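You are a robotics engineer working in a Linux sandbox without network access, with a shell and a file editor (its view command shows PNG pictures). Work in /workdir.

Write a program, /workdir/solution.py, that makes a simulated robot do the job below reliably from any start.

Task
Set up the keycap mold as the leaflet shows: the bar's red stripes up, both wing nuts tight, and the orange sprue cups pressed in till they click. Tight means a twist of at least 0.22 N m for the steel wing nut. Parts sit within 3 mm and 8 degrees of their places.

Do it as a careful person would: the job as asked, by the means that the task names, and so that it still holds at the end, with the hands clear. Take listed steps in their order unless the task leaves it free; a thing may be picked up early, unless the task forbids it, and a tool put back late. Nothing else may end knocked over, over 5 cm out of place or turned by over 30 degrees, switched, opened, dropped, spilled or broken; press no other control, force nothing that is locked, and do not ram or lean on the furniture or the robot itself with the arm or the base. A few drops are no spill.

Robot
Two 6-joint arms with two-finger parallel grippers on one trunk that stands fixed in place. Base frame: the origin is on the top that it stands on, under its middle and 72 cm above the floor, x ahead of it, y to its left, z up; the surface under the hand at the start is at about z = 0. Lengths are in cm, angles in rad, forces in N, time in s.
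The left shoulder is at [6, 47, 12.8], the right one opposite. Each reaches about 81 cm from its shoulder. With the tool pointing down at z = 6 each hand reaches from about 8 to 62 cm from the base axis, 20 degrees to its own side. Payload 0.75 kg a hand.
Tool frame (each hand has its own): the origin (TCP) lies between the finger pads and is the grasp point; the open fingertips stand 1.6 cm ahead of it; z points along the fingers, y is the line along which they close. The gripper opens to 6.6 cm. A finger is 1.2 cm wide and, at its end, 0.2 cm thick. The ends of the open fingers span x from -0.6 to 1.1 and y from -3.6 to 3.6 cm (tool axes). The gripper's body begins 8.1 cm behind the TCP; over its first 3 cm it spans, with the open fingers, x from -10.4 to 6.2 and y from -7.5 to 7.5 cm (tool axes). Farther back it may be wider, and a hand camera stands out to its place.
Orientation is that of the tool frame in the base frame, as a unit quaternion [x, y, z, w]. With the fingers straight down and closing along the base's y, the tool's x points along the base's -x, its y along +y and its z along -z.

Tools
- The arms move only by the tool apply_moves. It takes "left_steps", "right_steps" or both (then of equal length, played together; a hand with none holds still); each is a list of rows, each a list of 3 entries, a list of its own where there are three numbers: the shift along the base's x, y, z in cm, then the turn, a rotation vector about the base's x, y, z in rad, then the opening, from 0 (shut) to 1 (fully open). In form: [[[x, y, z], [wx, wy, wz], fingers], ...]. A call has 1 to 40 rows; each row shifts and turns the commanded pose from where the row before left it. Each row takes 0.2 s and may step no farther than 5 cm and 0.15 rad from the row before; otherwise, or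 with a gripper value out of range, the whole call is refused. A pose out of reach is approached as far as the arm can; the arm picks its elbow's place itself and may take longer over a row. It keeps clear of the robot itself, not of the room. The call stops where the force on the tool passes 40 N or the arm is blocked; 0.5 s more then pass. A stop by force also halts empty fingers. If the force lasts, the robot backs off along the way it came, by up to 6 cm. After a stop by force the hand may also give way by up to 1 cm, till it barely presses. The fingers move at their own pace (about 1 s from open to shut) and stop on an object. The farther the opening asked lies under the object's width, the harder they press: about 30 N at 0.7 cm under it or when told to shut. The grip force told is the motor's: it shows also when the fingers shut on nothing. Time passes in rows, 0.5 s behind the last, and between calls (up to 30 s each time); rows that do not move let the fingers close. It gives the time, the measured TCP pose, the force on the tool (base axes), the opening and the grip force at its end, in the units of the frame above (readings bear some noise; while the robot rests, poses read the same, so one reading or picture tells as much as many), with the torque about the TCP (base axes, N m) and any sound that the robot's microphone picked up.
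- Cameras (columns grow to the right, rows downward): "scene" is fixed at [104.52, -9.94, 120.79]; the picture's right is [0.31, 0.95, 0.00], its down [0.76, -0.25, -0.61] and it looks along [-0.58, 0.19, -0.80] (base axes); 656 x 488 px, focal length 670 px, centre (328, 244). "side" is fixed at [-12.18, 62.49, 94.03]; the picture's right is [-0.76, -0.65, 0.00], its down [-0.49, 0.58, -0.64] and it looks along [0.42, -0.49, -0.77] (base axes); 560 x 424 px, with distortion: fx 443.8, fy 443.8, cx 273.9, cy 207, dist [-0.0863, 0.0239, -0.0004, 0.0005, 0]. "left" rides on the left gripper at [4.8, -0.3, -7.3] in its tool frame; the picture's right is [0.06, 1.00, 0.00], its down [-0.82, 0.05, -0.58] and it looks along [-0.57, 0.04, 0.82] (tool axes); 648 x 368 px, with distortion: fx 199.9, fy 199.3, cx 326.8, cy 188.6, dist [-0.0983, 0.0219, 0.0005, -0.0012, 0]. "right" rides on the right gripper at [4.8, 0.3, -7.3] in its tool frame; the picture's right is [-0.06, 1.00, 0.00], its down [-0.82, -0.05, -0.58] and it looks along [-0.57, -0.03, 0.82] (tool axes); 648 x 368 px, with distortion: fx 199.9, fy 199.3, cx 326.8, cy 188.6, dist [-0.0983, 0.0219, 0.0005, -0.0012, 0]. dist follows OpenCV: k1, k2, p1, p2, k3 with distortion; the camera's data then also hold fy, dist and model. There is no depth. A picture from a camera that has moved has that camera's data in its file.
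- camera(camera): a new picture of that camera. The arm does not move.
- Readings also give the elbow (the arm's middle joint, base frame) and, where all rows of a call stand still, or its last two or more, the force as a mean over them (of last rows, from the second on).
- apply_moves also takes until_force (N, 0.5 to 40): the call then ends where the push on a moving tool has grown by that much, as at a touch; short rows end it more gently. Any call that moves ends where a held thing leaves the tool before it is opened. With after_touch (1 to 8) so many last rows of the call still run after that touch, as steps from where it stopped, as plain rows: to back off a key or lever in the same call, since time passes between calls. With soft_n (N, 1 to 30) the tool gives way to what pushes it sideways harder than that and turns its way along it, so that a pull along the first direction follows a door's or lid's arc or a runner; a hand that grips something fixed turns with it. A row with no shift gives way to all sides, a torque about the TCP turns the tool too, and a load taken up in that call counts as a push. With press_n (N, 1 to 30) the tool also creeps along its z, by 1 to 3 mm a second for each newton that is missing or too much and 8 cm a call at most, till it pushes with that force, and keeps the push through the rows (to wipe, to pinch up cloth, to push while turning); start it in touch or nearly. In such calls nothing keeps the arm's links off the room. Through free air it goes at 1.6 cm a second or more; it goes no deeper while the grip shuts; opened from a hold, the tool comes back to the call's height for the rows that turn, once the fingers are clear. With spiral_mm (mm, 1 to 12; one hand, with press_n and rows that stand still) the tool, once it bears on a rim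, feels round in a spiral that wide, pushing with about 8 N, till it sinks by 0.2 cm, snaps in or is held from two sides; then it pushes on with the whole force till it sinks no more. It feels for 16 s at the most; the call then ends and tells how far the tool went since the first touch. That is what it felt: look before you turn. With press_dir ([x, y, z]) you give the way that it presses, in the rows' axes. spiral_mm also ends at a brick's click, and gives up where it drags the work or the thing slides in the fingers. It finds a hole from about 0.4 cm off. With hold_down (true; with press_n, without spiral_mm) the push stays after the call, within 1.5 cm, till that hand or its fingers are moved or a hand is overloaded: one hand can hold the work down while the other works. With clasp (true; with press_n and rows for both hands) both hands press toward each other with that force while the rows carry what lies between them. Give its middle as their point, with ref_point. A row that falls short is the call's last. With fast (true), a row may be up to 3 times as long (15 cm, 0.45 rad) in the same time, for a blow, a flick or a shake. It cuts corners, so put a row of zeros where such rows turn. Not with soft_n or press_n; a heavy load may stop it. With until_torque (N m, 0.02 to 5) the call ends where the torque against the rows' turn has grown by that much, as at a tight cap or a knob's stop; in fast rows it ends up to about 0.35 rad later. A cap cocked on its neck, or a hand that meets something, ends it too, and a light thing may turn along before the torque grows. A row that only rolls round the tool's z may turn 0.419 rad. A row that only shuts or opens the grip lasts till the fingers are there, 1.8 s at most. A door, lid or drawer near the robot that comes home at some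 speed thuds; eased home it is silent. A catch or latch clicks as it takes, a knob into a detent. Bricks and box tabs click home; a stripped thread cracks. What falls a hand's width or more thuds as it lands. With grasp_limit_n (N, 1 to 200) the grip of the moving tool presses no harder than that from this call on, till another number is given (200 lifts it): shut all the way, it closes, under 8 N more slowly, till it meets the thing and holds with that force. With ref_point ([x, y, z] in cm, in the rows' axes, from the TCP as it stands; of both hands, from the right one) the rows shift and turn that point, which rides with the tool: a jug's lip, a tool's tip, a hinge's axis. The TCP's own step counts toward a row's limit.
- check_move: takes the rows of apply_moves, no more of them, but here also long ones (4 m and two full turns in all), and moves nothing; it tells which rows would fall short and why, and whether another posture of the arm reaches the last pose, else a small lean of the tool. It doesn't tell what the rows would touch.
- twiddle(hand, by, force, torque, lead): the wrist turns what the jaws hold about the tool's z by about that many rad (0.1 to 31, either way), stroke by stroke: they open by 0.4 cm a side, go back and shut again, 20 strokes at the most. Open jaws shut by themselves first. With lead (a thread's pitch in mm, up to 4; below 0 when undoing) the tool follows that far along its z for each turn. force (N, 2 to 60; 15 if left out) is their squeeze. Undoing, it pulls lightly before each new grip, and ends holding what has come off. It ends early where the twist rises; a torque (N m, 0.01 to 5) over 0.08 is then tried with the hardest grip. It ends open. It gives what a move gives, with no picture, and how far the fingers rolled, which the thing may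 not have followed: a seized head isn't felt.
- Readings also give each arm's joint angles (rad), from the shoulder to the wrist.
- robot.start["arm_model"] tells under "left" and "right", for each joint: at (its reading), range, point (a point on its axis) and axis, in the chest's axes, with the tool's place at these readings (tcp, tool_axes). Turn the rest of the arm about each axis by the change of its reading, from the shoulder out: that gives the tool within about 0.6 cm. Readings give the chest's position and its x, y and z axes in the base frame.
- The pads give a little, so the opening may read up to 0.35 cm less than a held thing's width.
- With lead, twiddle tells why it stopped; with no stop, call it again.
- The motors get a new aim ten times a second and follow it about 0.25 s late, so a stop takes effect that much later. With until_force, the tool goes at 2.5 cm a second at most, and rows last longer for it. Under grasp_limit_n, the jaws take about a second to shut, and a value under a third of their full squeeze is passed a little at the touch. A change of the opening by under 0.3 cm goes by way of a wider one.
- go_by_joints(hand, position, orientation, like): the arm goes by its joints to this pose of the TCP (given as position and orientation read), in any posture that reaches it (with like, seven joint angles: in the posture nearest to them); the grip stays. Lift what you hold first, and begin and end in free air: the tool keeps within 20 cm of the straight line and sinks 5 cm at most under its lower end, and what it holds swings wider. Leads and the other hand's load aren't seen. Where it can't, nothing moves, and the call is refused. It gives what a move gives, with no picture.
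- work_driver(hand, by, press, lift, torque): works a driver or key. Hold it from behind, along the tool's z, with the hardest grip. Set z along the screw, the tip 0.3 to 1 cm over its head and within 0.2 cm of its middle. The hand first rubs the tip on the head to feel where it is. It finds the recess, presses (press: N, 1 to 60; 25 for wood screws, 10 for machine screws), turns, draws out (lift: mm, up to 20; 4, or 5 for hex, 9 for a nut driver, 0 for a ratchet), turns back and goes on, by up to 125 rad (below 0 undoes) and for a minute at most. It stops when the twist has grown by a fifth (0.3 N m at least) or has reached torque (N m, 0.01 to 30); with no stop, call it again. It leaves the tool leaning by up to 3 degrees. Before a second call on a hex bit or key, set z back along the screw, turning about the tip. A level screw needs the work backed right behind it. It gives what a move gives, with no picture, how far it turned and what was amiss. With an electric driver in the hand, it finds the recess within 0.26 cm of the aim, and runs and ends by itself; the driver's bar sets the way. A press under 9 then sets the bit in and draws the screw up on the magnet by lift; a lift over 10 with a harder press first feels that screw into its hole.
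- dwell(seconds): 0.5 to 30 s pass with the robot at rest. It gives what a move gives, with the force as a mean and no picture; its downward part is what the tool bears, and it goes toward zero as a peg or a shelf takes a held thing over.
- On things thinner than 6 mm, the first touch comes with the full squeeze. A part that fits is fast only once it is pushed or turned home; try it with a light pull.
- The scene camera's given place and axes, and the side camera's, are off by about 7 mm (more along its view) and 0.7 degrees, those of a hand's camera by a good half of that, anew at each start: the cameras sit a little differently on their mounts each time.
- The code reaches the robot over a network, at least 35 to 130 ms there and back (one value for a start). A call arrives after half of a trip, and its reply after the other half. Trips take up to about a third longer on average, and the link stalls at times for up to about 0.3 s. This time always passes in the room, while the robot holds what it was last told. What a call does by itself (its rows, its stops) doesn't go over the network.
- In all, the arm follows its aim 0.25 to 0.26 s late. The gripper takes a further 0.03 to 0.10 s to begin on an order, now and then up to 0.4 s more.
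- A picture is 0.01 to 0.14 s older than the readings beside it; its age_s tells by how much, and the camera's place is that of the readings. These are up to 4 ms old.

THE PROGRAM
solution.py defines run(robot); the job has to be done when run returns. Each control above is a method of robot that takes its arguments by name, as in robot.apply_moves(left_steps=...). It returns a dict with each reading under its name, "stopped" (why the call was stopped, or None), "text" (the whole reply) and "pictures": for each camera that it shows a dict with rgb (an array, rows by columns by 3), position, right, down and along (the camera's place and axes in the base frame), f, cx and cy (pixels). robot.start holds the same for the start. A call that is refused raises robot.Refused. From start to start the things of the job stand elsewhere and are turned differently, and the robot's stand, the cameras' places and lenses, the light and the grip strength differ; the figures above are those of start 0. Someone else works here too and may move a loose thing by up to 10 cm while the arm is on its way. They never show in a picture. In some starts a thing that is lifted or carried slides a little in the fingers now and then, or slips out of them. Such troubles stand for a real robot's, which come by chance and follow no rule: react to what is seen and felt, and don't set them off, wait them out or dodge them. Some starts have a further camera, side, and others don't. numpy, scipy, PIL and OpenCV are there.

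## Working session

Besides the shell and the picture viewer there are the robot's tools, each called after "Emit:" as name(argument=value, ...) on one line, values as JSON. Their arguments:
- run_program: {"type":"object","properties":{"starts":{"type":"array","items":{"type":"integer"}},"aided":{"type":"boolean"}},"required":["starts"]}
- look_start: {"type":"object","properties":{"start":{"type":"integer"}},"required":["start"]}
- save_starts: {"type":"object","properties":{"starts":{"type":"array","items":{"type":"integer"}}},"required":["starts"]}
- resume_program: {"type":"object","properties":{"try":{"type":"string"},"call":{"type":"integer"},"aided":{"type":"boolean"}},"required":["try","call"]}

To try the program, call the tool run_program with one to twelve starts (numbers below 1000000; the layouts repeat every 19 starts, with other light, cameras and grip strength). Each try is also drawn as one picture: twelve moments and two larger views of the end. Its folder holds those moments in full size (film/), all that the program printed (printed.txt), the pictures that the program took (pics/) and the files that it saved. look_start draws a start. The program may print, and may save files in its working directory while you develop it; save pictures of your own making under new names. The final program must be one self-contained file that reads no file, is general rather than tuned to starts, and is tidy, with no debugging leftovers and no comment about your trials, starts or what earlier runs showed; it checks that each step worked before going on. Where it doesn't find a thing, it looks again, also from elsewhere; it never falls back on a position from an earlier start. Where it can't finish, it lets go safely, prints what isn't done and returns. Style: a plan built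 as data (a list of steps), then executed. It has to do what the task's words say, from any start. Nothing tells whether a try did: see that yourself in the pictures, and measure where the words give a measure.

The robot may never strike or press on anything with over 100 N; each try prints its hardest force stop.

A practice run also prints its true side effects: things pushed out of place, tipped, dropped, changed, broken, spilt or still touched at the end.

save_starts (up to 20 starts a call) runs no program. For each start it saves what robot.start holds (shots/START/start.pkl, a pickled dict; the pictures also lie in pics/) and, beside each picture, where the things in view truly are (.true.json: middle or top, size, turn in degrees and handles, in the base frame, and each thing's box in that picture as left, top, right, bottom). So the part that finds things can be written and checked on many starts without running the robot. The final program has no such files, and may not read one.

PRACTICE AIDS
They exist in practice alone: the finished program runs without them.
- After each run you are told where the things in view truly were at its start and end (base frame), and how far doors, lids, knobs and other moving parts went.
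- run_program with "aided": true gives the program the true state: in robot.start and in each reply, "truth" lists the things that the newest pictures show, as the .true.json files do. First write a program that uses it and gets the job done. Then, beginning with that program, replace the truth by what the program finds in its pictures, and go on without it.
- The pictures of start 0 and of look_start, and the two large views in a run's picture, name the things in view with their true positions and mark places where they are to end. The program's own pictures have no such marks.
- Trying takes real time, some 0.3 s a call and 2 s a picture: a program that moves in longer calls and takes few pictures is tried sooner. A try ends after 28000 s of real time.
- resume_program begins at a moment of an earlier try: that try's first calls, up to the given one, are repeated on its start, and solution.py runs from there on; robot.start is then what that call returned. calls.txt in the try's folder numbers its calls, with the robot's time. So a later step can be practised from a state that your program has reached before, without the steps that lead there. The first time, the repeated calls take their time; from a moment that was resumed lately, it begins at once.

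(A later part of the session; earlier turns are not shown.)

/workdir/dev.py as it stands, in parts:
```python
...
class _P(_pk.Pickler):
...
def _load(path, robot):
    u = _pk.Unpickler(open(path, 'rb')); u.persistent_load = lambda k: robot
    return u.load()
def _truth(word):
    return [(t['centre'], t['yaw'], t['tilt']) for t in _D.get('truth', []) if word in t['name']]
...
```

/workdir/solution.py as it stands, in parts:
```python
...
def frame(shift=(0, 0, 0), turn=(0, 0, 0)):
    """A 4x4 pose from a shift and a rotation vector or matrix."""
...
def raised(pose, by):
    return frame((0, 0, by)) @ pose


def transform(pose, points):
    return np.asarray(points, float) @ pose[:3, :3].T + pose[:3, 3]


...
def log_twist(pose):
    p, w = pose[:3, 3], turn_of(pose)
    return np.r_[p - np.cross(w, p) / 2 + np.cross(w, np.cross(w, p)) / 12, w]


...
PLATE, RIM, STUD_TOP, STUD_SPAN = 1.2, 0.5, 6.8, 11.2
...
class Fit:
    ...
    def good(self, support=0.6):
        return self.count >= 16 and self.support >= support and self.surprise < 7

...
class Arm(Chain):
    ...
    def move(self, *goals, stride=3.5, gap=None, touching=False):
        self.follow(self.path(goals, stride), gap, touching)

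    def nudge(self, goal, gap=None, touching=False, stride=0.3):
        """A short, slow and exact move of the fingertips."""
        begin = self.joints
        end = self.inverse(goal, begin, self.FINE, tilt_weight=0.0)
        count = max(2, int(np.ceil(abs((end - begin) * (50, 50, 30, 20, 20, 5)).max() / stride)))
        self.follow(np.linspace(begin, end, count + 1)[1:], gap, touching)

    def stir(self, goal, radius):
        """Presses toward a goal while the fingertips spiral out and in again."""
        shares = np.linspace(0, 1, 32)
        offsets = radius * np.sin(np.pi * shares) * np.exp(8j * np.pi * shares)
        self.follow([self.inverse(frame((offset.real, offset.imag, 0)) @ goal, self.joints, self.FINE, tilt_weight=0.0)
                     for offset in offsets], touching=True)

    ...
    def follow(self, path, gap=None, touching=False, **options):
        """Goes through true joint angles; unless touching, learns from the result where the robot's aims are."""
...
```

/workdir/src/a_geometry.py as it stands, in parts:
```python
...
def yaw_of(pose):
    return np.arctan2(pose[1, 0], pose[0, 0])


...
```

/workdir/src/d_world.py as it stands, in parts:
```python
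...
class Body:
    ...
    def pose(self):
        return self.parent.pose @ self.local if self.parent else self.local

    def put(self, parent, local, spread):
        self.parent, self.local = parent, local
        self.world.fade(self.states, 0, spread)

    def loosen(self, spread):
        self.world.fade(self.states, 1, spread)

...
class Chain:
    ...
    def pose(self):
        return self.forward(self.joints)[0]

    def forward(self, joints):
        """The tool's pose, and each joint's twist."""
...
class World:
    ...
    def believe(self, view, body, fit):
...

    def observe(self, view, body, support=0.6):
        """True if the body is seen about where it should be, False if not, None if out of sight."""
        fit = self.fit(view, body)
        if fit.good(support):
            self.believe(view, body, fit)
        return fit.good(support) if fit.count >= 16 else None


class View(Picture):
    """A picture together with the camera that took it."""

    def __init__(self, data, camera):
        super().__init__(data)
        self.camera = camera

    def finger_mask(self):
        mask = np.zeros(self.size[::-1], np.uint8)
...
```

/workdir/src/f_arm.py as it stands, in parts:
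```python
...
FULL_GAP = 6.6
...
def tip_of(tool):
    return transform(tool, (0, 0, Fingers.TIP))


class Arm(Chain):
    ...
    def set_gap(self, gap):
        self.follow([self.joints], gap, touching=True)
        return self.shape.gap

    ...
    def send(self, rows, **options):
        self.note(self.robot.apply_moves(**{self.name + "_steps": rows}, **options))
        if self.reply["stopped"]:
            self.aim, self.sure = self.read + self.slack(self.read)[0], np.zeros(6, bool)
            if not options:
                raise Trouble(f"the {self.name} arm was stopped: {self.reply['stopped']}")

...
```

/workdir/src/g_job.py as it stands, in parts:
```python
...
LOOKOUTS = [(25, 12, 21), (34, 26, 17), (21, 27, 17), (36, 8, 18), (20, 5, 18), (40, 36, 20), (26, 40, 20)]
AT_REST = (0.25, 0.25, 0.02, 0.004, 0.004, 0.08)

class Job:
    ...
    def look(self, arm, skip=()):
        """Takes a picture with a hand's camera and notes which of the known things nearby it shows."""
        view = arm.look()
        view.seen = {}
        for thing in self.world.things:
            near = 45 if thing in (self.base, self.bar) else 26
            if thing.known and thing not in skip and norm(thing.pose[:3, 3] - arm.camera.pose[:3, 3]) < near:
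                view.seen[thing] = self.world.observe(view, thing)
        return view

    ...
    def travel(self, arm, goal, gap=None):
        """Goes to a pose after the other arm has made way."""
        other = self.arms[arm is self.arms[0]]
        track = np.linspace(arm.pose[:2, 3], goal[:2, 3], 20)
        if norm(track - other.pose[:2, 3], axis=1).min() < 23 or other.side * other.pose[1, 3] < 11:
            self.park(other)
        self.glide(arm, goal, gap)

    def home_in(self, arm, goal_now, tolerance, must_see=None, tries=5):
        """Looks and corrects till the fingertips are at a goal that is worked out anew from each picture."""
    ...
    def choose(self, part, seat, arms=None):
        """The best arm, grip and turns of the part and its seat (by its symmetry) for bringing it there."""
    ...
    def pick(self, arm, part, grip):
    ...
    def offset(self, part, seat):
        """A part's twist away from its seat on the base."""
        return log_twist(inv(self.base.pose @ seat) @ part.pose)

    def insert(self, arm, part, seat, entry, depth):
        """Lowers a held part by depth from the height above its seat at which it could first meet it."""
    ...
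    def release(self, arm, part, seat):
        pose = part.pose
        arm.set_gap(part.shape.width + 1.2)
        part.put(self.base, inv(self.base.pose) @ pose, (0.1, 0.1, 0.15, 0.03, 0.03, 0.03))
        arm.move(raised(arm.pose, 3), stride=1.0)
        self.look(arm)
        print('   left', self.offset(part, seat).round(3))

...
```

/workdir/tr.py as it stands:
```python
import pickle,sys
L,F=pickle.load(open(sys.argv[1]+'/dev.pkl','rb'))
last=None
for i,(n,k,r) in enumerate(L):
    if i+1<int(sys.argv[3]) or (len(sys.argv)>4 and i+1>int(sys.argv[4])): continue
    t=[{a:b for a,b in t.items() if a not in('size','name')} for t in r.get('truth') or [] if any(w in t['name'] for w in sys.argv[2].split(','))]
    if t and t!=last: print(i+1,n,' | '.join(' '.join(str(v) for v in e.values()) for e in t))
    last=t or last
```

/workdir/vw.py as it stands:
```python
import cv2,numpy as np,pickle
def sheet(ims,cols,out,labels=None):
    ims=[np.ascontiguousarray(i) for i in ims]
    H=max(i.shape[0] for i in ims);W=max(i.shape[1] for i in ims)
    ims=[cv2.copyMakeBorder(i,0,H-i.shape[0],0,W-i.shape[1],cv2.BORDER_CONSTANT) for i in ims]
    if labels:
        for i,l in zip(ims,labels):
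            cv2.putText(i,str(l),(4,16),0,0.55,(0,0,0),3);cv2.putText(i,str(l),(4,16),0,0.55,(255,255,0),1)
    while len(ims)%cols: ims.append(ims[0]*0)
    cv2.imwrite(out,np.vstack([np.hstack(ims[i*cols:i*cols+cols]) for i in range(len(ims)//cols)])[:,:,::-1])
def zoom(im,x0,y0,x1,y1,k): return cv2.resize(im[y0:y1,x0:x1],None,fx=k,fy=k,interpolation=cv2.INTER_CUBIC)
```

View /workdir/runs/005_start0/film.png

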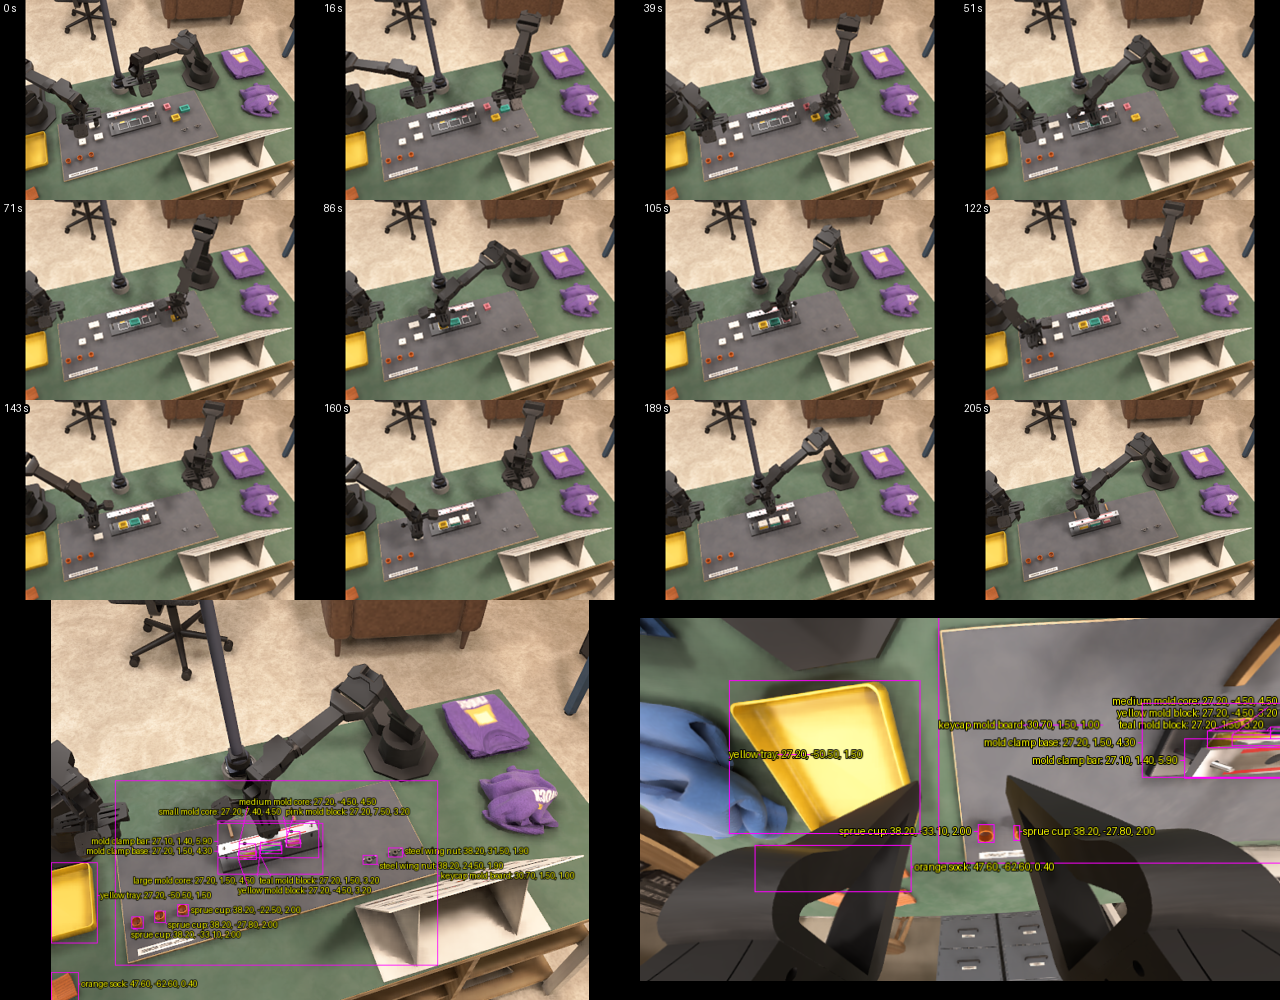

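```bash
cd /workdir; python3 - <<'E'
p='src/d_world.py'; s=open(p).read()
a=s.index('    def observe'); b=s.index('class View')
s=s[:a]+'''    def observe(self, view, body, support=0.6, shift=None):
        """True if the body is seen where it should be or shifted a little, False if not, None if out of sight."""
        fit = self.fit(view, body)
        if shift and fit.count >= 16 and not fit.good(0.85):
            covariance = self.covariance.copy()
            body.loosen(shift)
            shifted = self.fit(view, body)
            if shifted.count >= 30 and shifted.good(max(support + 0.1, fit.good(0) * fit.support + 0.12)):
                fit = shifted
            else:
                self.covariance = covariance
        if fit.good(support):
            self.believe(view, body, fit)
        return fit.good(support) if fit.count >= 16 else None


'''+s[b:]
open(p,'w').write(s)
p='src/g_job.py'; s=open(p).read()
s=s.replace('''view.seen[thing] = self.world.observe(view, thing)''','''shift = IN_FINGERS if thing.parent is arm else None
                view.seen[thing] = self.world.observe(view, thing, shift=shift)''')
s=s.replace('''AT_REST =''','''IN_FINGERS = (0.25, 0.02, 0.35, 0.01, 0.08, 0.01)
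AT_REST =''')
open(p,'w').write(s)
E
cat > mk.sh <<'E'
cat src/[a-g]_*.py > solution.py
[ "$1" = final ] || cat dev.py $@ >> solution.py
python3 -m py_compile solution.py
E
cat > exp.py <<'E'
_PAD=0
def _st(arm,tag=''):
    r=arm.reply;n=arm.name
    print(tag,_D['n'],'F',r[n+'_contact_force'],'M',r[n+'_moment'],'w',r[n+'_grip_width'],'J5 %.3f'%arm.read[5],_truth(_W))
def _run(robot):
    global _W
    print(list(robot.start))
    job=_load('/workdir/runs/005_start0/job_142.pkl',robot)
    part,seat=job.bar,frame((0,0,4.4)); _W='bar'
    arm, grip, a, b = job.choose(part, job.base.pose @ seat); job.grip=grip; seat=seat@b
    part.put(None, part.pose @ a, AT_REST)
    job.pick(arm,part,grip); job.insert(arm,part,seat,2.4,2.4); _st(arm)
    for r in (0.25,0.35):
        arm.stir(raised(job.base.pose@seat,-0.15)@inv(part.local),r); _st(arm)
        part.loosen((0.05, 0.01, 0.05, 0.005, 0.03, 0.005)); job.look(arm); o=job.offset(part,seat); print(o)
        if o[2]+abs(o[4])*11.2<0.13: break
    job.release(arm,part,seat); _st(arm)
    _P(open('job_%03d.pkl' % _D['n'], 'wb')).dump(job)
    _W='nut'
    nut=job.nuts[0]; x=max((-STUD_SPAN,STUD_SPAN),key=lambda x:transform(job.base.pose,(x,0,0))[1]); seat=frame((x,0,5.2),(0,0,np.pi/2))
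    arm, grip, a, b = job.choose(nut, raised(job.base.pose @ seat,0.5)); job.grip=grip; seat=seat@b
    nut.put(None, nut.pose @ a, AT_REST)
    job.pick(arm,nut,grip); _st(arm)
    goal=lambda h: raised(job.base.pose@seat,h)@inv(nut.local)
    job.travel(arm,goal(3)); nut.loosen(IN_FINGERS); job.look(arm); print(log_twist(nut.local@grip))
    arm.move(goal(2.0),stride=.5); job.home_in(arm,lambda:goal(2.0),0.07); _st(arm)
    job.seat=seat
    _P(open('job_%03d.pkl' % _D['n'], 'wb')).dump(job)
    for h in (1.6,1.3):
        arm.nudge(goal(h),touching=True); _st(arm); job.look(arm); print(job.offset(nut,seat))
    for k in range(6):
        q=arm.joints; q[5]+=0.4
        arm.follow([q],touching=True); _st(arm); job.look(arm); print(job.offset(nut,seat))
E
sh mk.sh exp.py
```

```text
(no output)
```

Emit:
resume_program(try="005_start0", call=142, aided=true)

```text
start 0: the program ran to its end; ended at 234 s after 56 calls; force stops 0; side effects: km nut is still touched; picture: runs/006_start0/film.png
truly, at the start (base frame, cm): pink mold block middle [22.2, 20.5, 2.0], turned -86.0 degrees; small mold core middle [29.7, -25.5, 1.7], turned -93.0 degrees; teal mold block middle [26.2, 29.0, 2.0], turned -89.0 degrees; large mold core middle [21.7, -18.5, 1.7], turned -89.0 degrees; yellow mold block middle [30.2, 22.5, 2.0], turned -87.0 degrees; medium mold core middle [29.2, -17.5, 1.7], turned -91.0 degrees; mold clamp bar middle [18.7, 1.5, 2.3], turned -90.0 degrees; steel wing nut middle [38.2, 24.5, 1.9], turned -90.0 degrees; steel wing nut middle [38.2, 31.5, 1.9], turned -90.0 degrees; sprue cup middle [38.2, -22.5, 2.0], turned -90.0 degrees; sprue cup middle [38.2, -27.8, 2.0], turned -90.0 degrees; sprue cup middle [38.2, -33.1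, 2.0], turned -90.0 degrees; mold clamp base middle [27.2, 1.5, 4.3], turned -90.0 degrees; keycap mold board middle [30.7, 1.5, 1.0], turned -90.0 degrees; yellow tray middle [27.2, -50.5, 1.5], turned -90.0 degrees
truly, at the end (base frame, cm): pink mold block middle [27.3, 7.5, 3.2], turned -90.0 degrees; small mold core middle [27.2, 7.4, 4.5], turned -90.0 degrees; teal mold block middle [27.2, 1.5, 3.2], turned -90.0 degrees; large mold core middle [27.2, 1.5, 4.5], turned -90.0 degrees; yellow mold block middle [27.2, -4.5, 3.2], turned -89.0 degrees; medium mold core middle [27.2, -4.5, 4.5], turned -90.0 degrees; mold clamp bar middle [27.2, 1.5, 5.7], turned -90.0 degrees; steel wing nut middle [27.1, 12.7, 8.6], turned 23.0 degrees; steel wing nut middle [38.2, 31.5, 1.9], turned -90.0 degrees; sprue cup middle [38.2, -22.5, 2.0], turned -90.0 degrees; sprue cup middle [38.2, -27.8, 2.0], turned -90.0 degrees; sprue cup middle [38.2, -33.1, 2.0], turned -90.0 degrees; mold clamp base middle [27.2, 1.5, 4.3], turned -90.0 degrees; keycap mold board middle [30.7, 1.5, 1.0], turned -90.0 degrees; yellow tray middle [27.2, -50.5, 1.5], turned -90.0 degrees; orange sock middle [47.6, -62.6, 0.4], its own corners (two of the hem, then the upper outer ends) [[40.8, -75.5, 0.5], [53.8, -64.8, 0.5], [50.3, -47.6, 0.6], [44.8, -49.1, 0.7]], the middle of its top edge [46.5, -65.2, 0.1], 100% lying open
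0
   miss [ 0.03 -0.07 -0.06] [-0.3  0.1  0. ]
   width 3.48 29.9
 30 F [-0.4, 0.2, -0.4] M [-0.01, -0.06, 0.03] w 3.48 J5 0.658 [([38.2, 24.6, 1.9], -90.0, 0), ([38.2, 31.5, 1.9], -90.0, 0)]
   [32 t217] look l clba:97 clba:100 winu1:78
[-0.209  0.002  0.174  0.001  0.027  0.002]
   [34 t219] look l clba:98 clba:100 winu1:77
   miss [-0.08  0.1   0.01] [-0.3  0.2  0.1]
   [36 t220] look l clba:94 clba:100 winu1:79
   miss [0.11 0.01 0.01] [-0.5 -0.4  0.1]
   [38 t222] look l clba:94 clba:100 winu1:80
   miss [0.02 0.1  0.01] [-0.4 -0.1  0. ]
   [40 t223] look l clba:96 clba:100 winu1:77
   miss [ 0.01 -0.02  0.02] [-0.7 -0.1  0.1]
 40 F [-0.7, 0.3, -0.1] M [-0.03, -0.01, 0.03] w 3.48 J5 1.057 [([27.0, 12.7, 9.2], -91.0, 1), ([38.2, 31.5, 1.9], -90.0, 0)]
 41 F [-0.8, 0.7, -0.1] M [-0.05, -0.03, 0.0] w 3.48 J5 1.059 [([27.1, 12.6, 8.8], -91.0, 1), ([38.2, 31.5, 1.9], -90.0, 0)]
   [42 t224] look l clba:93 clba:100 winu1:75
[ 0.04  -0.023  1.568  0.017  0.003 -0.001]
 43 F [-0.3, 0.2, -0.2] M [0.01, -0.01, -0.02] w 3.48 J5 1.057 [([27.2, 12.7, 8.5], -91.0, 1), ([38.2, 31.5, 1.9], -90.0, 0)]
   [44 t225] look l clba:94 clba:100 winu1:83
[ 0.1    0.05   1.297  0.023  0.003 -0.003]
 45 F [0.1, 0.2, -0.3] M [-0.06, -0.01, -0.05] w 3.48 J5 1.451 [([27.1, 12.7, 8.5], -69.0, 1), ([38.2, 31.5, 1.9], -90.0, 0)]
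   [46 t227] look l clba:96 clba:100 winu1:95
[0.11  0.033 1.272 0.012 0.    0.39 ]
 47 F [-0.2, -0.8, -0.5] M [-0.05, 0.03, -0.04] w 3.48 J5 1.852 [([27.2, 12.7, 8.5], -46.0, 2), ([38.2, 31.5, 1.9], -90.0, 0)]
   [48 t228] look l clba:100 clba:100 winu1:87
[ 0.126  0.067  1.275  0.003 -0.006  0.788]
 49 F [-0.4, -0.9, -0.3] M [-0.04, 0.03, -0.03] w 3.48 J5 2.249 [([27.1, 12.7, 8.5], -23.0, 2), ([38.2, 31.5, 1.9], -90.0, 0)]
   [50 t230] look l clba:100 clba:95 winu1:83
[ 0.149  0.086  1.305 -0.01  -0.012  1.185]
 51 F [1.0, -1.7, -1.1] M [-0.08, -0.08, -0.03] w 3.48 J5 2.644 [([27.1, 12.7, 8.5], -1.0, 3), ([38.2, 31.5, 1.9], -90.0, 0)]
   [52 t231] look l clba:100 clba:96 winu1:80
[ 0.116  0.101  1.331 -0.019 -0.018  1.578]
 53 F [0.6, -0.6, -1.1] M [-0.07, -0.04, -0.03] w 3.48 J5 3.040 [([27.1, 12.7, 8.6], 22.0, 3), ([38.2, 31.5, 1.9], -90.0, 0)]
   [54 t233] look l clba:100 clba:100 winu1:69
[ 0.087  0.105  1.344 -0.029 -0.022  1.977]
 55 F [0.9, -1.2, -0.8] M [-0.04, -0.09, 0.01] w 3.48 J5 3.053 [([27.1, 12.7, 8.6], 23.0, 3), ([38.2, 31.5, 1.9], -90.0, 0)]
   [56 t234] look l clba:100 clba:100 winu1:66
[ 0.08   0.112  1.349 -0.03  -0.023  1.989]
real 167
```

```bash
cd /workdir; head -42 runs/006_start0/printed.txt | cut -c1-170; python3 tr.py runs/006_start0 nut 38; python3 -c "
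import cv2
from vw import *
ims=[zoom(cv2.imread('runs/006_start0/ov_%03d.jpg'%n)[:,:,::-1],450,180,850,480,2) for n in (29,32,40,50)]
sheet(ims,2,'v/a.png',None)
"
```

```text
['stopped', 'text', 't', 'left_position', 'left_orientation', 'left_contact_force', 'left_moment', 'left_grip_width', 'left_grip_force', 'left_joint angles', 'left_elbow'
   [3 t182] look l clba:95 clba:100 copibl:91 cotebl:100
   [5 t184] look l clba:90 clba:99
   miss [-0.14  0.12 -0.11] [0.3 0.1 0.1]
   [7 t185] look l clba:87 clba:100
   miss [-0.    0.   -0.11] [-0.  -0.3 -0. ]
   width 2.97 29.6
   [10 t189] look l clba:93
   held [ 0.07 -0.01  0.11 -0.01 -0.    0.  ]
   [12 t190] look l clba:100 clba:94
   miss [-0.01  0.26 -0.25] [0.8 0.2 0.1]
   [14 t192] look l clba:100 clba:96
   miss [-0.04  0.03 -0.05] [0.1 0.2 0.1]
   [16 t193] look l clba:95 clba:100
   down [-0.06  -0.056  1.615 -0.006  0.013 -0.001] [-0.8, 1.1, -0.5]
   [18 t195] look l clba:100 clba:100
   down [ 0.078  0.014 -0.044 -0.003 -0.    -0.001] [0.4, 0.6, 8.7]
 18 F [0.4, 0.6, 8.7] M [0.06, 0.07, -0.03] w 2.97 J5 -0.423 [([27.2, 1.4, 5.7], -90.0, 0)]
 19 F [0.7, 0.2, -1.7] M [-0.08, -0.01, -0.08] w 2.97 J5 -0.416 [([27.2, 1.5, 5.8], -90.0, 0)]
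   [20 t202] look l clba:100 clba:99
[-0.065 -0.006  0.069 -0.002 -0.     0.004]
   [23 t206] look l clba:100 clba:100
   left [-0.065  0.009 -0.032 -0.    -0.002  0.006]
 23 F [0.8, -0.7, -1.1] M [-0.01, -0.02, 0.0] w 4.16 J5 -0.418 [([27.2, 1.5, 5.7], -90.0, 0)]
   [25 t210] look l winu1:81 winu2:85
   [27 t212] look l winu1:78 winu2:100
   miss [ 0.07  0.08 -0.02] [-0.1 -0.   0.7]
   [29 t213] look l winu1:74 winu2:100
   miss [ 0.03 -0.07 -0.06] [-0.3  0.1  0. ]
   width 3.48 29.9
 30 F [-0.4, 0.2, -0.4] M [-0.01, -0.06, 0.03] w 3.48 J5 0.658 [([38.2, 24.6, 1.9], -90.0, 0), ([38.2, 31.5, 1.9], -90.0, 0)]
   [32 t217] look l clba:97 clba:100 winu1:78
[-0.209  0.002  0.174  0.001  0.027  0.002]
   [34 t219] look l clba:98 clba:100 winu1:77
   miss [-0.08  0.1   0.01] [-0.3  0.2  0.1]
   [36 t220] look l clba:94 clba:100 winu1:79
   miss [0.11 0.01 0.01] [-0.5 -0.4  0.1]
   [38 t222] look l clba:94 clba:100 winu1:80
   miss [0.02 0.1  0.01] [-0.4 -0.1  0. ]
   [40 t223] look l clba:96 clba:100 winu1:77
   miss [ 0.01 -0.02  0.02] [-0.7 -0.1  0.1]
 40 F [-0.7, 0.3, -0.1] M [-0.03, -0.01, 0.03] w 3.48 J5 1.057 [([27.0, 12.7, 9.2], -91.0, 1), ([38.2, 31.5, 1.9], -90.0, 0)]
38 camera [27.0, 12.6, 9.2] -91.0 1 [8.2, 10.2] | [38.2, 31.5, 1.9] -90.0 0 [0.9, 2.8]
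39 apply_moves [27.0, 12.7, 9.2] -91.0 1 [8.2, 10.2] | [38.2, 31.5, 1.9] -90.0 0 [0.9, 2.8]
41 apply_moves [27.1, 12.6, 8.8] -91.0 1 [7.8, 9.8] | [38.2, 31.5, 1.9] -90.0 0 [0.9, 2.8]
42 camera [27.1, 12.6, 8.8] -91.0 1 [7.8, 9.7] | [38.2, 31.5, 1.9] -90.0 0 [0.9, 2.8]
43 apply_moves [27.2, 12.7, 8.5] -91.0 1 [7.5, 9.5] | [38.2, 31.5, 1.9] -90.0 0 [0.9, 2.8]
45 apply_moves [27.1, 12.7, 8.5] -69.0 1 [7.5, 9.5] | [38.2, 31.5, 1.9] -90.0 0 [0.9, 2.8]
47 apply_moves [27.2, 12.7, 8.5] -46.0 2 [7.5, 9.5] | [38.2, 31.5, 1.9] -90.0 0 [0.9, 2.8]
49 apply_moves [27.1, 12.7, 8.5] -23.0 2 [7.5, 9.5] | [38.2, 31.5, 1.9] -90.0 0 [0.9, 2.8]
50 camera [27.1, 12.7, 8.5] -23.0 2 [7.5, 9.6] | [38.2, 31.5, 1.9] -90.0 0 [0.9, 2.8]
51 apply_moves [27.1, 12.7, 8.5] -1.0 3 [7.5, 9.6] | [38.2, 31.5, 1.9] -90.0 0 [0.9, 2.8]
52 camera [27.1, 12.7, 8.5] 0.0 3 [7.5, 9.6] | [38.2, 31.5, 1.9] -90.0 0 [0.9, 2.8]
53 apply_moves [27.1, 12.7, 8.6] 22.0 3 [7.5, 9.6] | [38.2, 31.5, 1.9] -90.0 0 [0.9, 2.8]
55 apply_moves [27.1, 12.7, 8.6] 23.0 3 [7.5, 9.6] | [38.2, 31.5, 1.9] -90.0 0 [0.9, 2.8]
```

View /workdir/v/a.png

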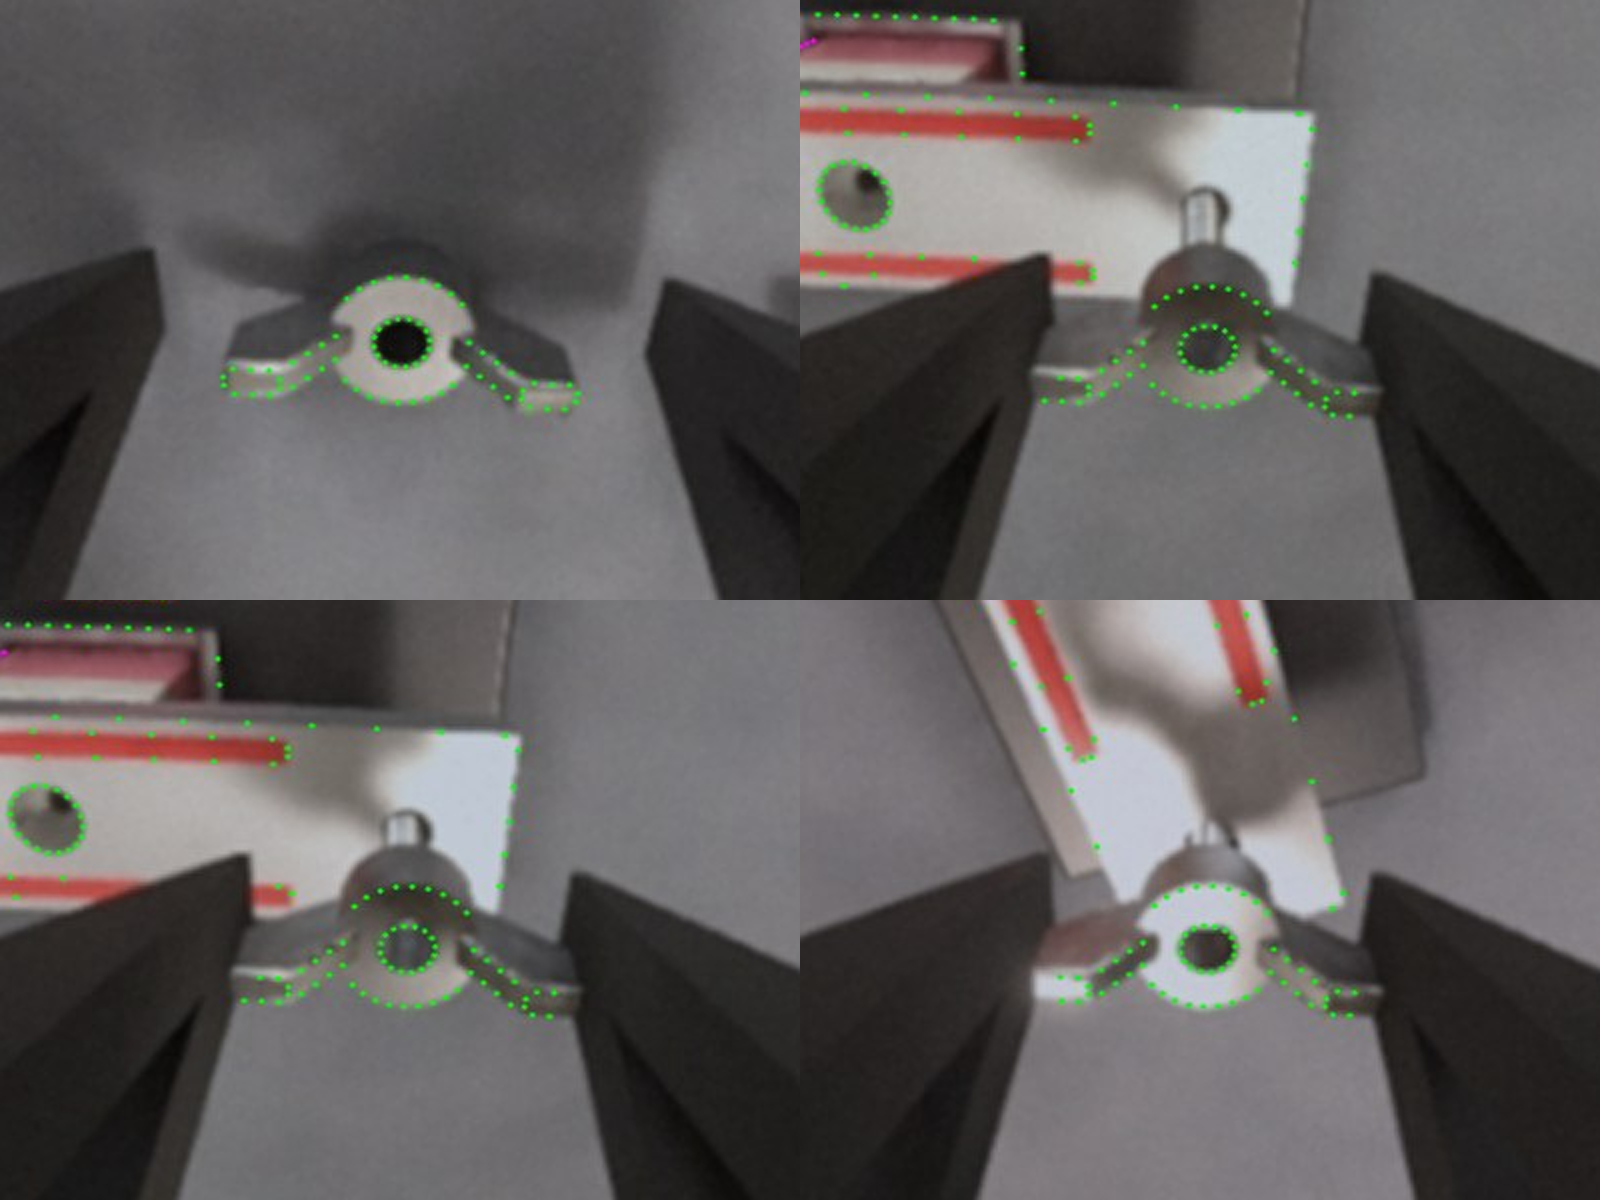

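```bash
cd /workdir; sed -n '1,2p;140,144p' runs/006_start0/calls.txt; tail -2 runs/006_start0/calls.txt; cat > exp.py <<'E'
_PAD=3000
def _st(arm,tag=''):
    r=arm.reply;n=arm.name
    print(tag,_D['n'],'t',r['t'],'F',r[n+'_contact_force'],'M',r[n+'_moment'],'w',r[n+'_grip_width'],'z',r[n+'_position'][2],'J5 %.3f lead %.3f'%(arm.read[5],arm.aim[5]-arm.read[5]),_truth(_W)[:1],r['stopped'])
def _run(robot):
    global _W
    job=_load('/workdir/runs/006_start0/job_040.pkl',robot)
    _W='nut'; nut=job.nuts[0]; seat=job.seat; arm=job.arms[0]
    goal=lambda h: raised(job.base.pose@seat,h)@inv(nut.local)
    def off(): 
        T=inv(job.base.pose@seat)@nut.pose; print('    nut',T[:3,3],T[:2,2],'%.2f'%yaw_of(T),'tip',transform(inv(job.base.pose@seat),tip_of(arm.pose)))
    for h in (1.3,1.0,0.8):
        arm.nudge(goal(h),touching=True); _st(arm); job.look(arm); off()
        if arm.reply['left_contact_force'][2]>3: break
    def roll(by,step=0.14,**k):
        n=int(abs(by)/step)+1; z=arm.forward(arm.aim)[1][3:,5]
        arm.aim[5]+=by
        arm.send([[[0,0,0],(z*by/n).tolist(),arm.gap/FULL_GAP]]*n,**k); _st(arm,'roll')
    for k in range(4):
        roll(-0.97); job.look(arm); off()
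    for stroke in range(14):
        pose=nut.pose; arm.set_gap(4.6); _st(arm,'open'); nut.put(job.base,inv(job.base.pose)@pose,(.1,.1,.15,.03,.03,.05))
        job.look(arm); off()
        try: roll(np.pi,0.41)
        except robot.Refused as e: print(e); arm.aim[5]-=np.pi; roll(np.pi)
        job.look(arm); off()
        z=nut.local[2,3]
        g=arm.pose.copy(); g[:3,3]+=transform(job.base.pose,(seat[0,3],0,z+0.6))-tip_of(g)
        arm.nudge(g); arm.set_gap(2.4); _st(arm,'shut')
        held=inv(arm.pose)@nut.pose; nut.put(arm,held,(.1,.1,.1,.03,.03,.05))
        _P(open('job_%03d.pkl' % _D['n'], 'wb')).dump(job)
        roll(-np.pi,0.14,until_torque=0.15)
        nut.loosen(IN_FINGERS); job.look(arm); off()
        if arm.reply['stopped']: print(arm.reply['text']); break
E
sh mk.sh exp.py
```

```text
1 2.0 s apply_moves
2 2.0 s camera
140 172.6 s apply_moves
141 174.2 s apply_moves
142 174.3 s camera
143 178.3 s apply_moves
144 182.1 s apply_moves
197 233.6 s apply_moves
198 233.7 s camera
```

Emit:
resume_program(try="006_start0", call=182, aided=true)

```text
start 0: the program ran to its end; ended at 397 s after 122 calls; force stops 0; side effects: km nut is still touched; picture: runs/007_start0/film.png
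truly, at the start (base frame, cm): pink mold block middle [22.2, 20.5, 2.0], turned -86.0 degrees; small mold core middle [29.7, -25.5, 1.7], turned -93.0 degrees; teal mold block middle [26.2, 29.0, 2.0], turned -89.0 degrees; large mold core middle [21.7, -18.5, 1.7], turned -89.0 degrees; yellow mold block middle [30.2, 22.5, 2.0], turned -87.0 degrees; medium mold core middle [29.2, -17.5, 1.7], turned -91.0 degrees; mold clamp bar middle [18.7, 1.5, 2.3], turned -90.0 degrees; steel wing nut middle [38.2, 24.5, 1.9], turned -90.0 degrees; steel wing nut middle [38.2, 31.5, 1.9], turned -90.0 degrees; sprue cup middle [38.2, -22.5, 2.0], turned -90.0 degrees; sprue cup middle [38.2, -27.8, 2.0], turned -90.0 degrees; sprue cup middle [38.2, -33.1, 2.0], turned -90.0 degrees; mold clamp base middle [27.2, 1.5, 4.3], turned -90.0 degrees; keycap mold board middle [30.7, 1.5, 1.0], turned -90.0 degrees; yellow tray middle [27.2, -50.5, 1.5], turned -90.0 degrees
truly, at the end (base frame, cm): pink mold block middle [27.2, 7.5, 3.2], turned -90.0 degrees; small mold core middle [27.2, 7.5, 4.5], turned -90.0 degrees; teal mold block middle [27.2, 1.5, 3.2], turned -90.0 degrees; large mold core middle [27.2, 1.5, 4.5], turned -90.0 degrees; yellow mold block middle [27.2, -4.5, 3.2], turned -89.0 degrees; medium mold core middle [27.2, -4.5, 4.5], turned -90.0 degrees; mold clamp bar middle [27.1, 1.6, 5.9], turned -90.0 degrees; steel wing nut middle [27.2, 12.7, 7.0], turned 52.0 degrees; steel wing nut middle [38.2, 31.5, 1.9], turned -90.0 degrees; sprue cup middle [38.2, -22.5, 2.0], turned -90.0 degrees; sprue cup middle [38.2, -27.8, 2.0], turned -90.0 degrees; sprue cup middle [38.2, -33.1, 2.0], turned -90.0 degrees; mold clamp base middle [27.2, 1.5, 4.3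], turned -90.0 degrees; keycap mold board middle [30.7, 1.5, 1.0], turned -90.0 degrees; yellow tray middle [27.2, -50.5, 1.5], turned -90.0 degrees; orange sock middle [47.6, -62.6, 0.4], its own corners (two of the hem, then the upper outer ends) [[40.8, -75.5, 0.5], [53.8, -64.8, 0.5], [50.3, -47.6, 0.6], [44.8, -49.1, 0.7]], the middle of its top edge [46.5, -65.2, 0.1], 100% lying open
                                                                                                                                                                                                                                                                                                                                                                                                                                                                                                                                                                                                                                                                                                                                                                                                                                                                                                                                                                                                                                                                                                                                                                                                                                                                                                                                                                                                                                                                                                                                                                                                                                                                                                                                                                                                                                                                                                                                                                                                                                                                                     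                                                                                                                                                                                                                                                                                                                                                                                                                                                                                                      real 512
```

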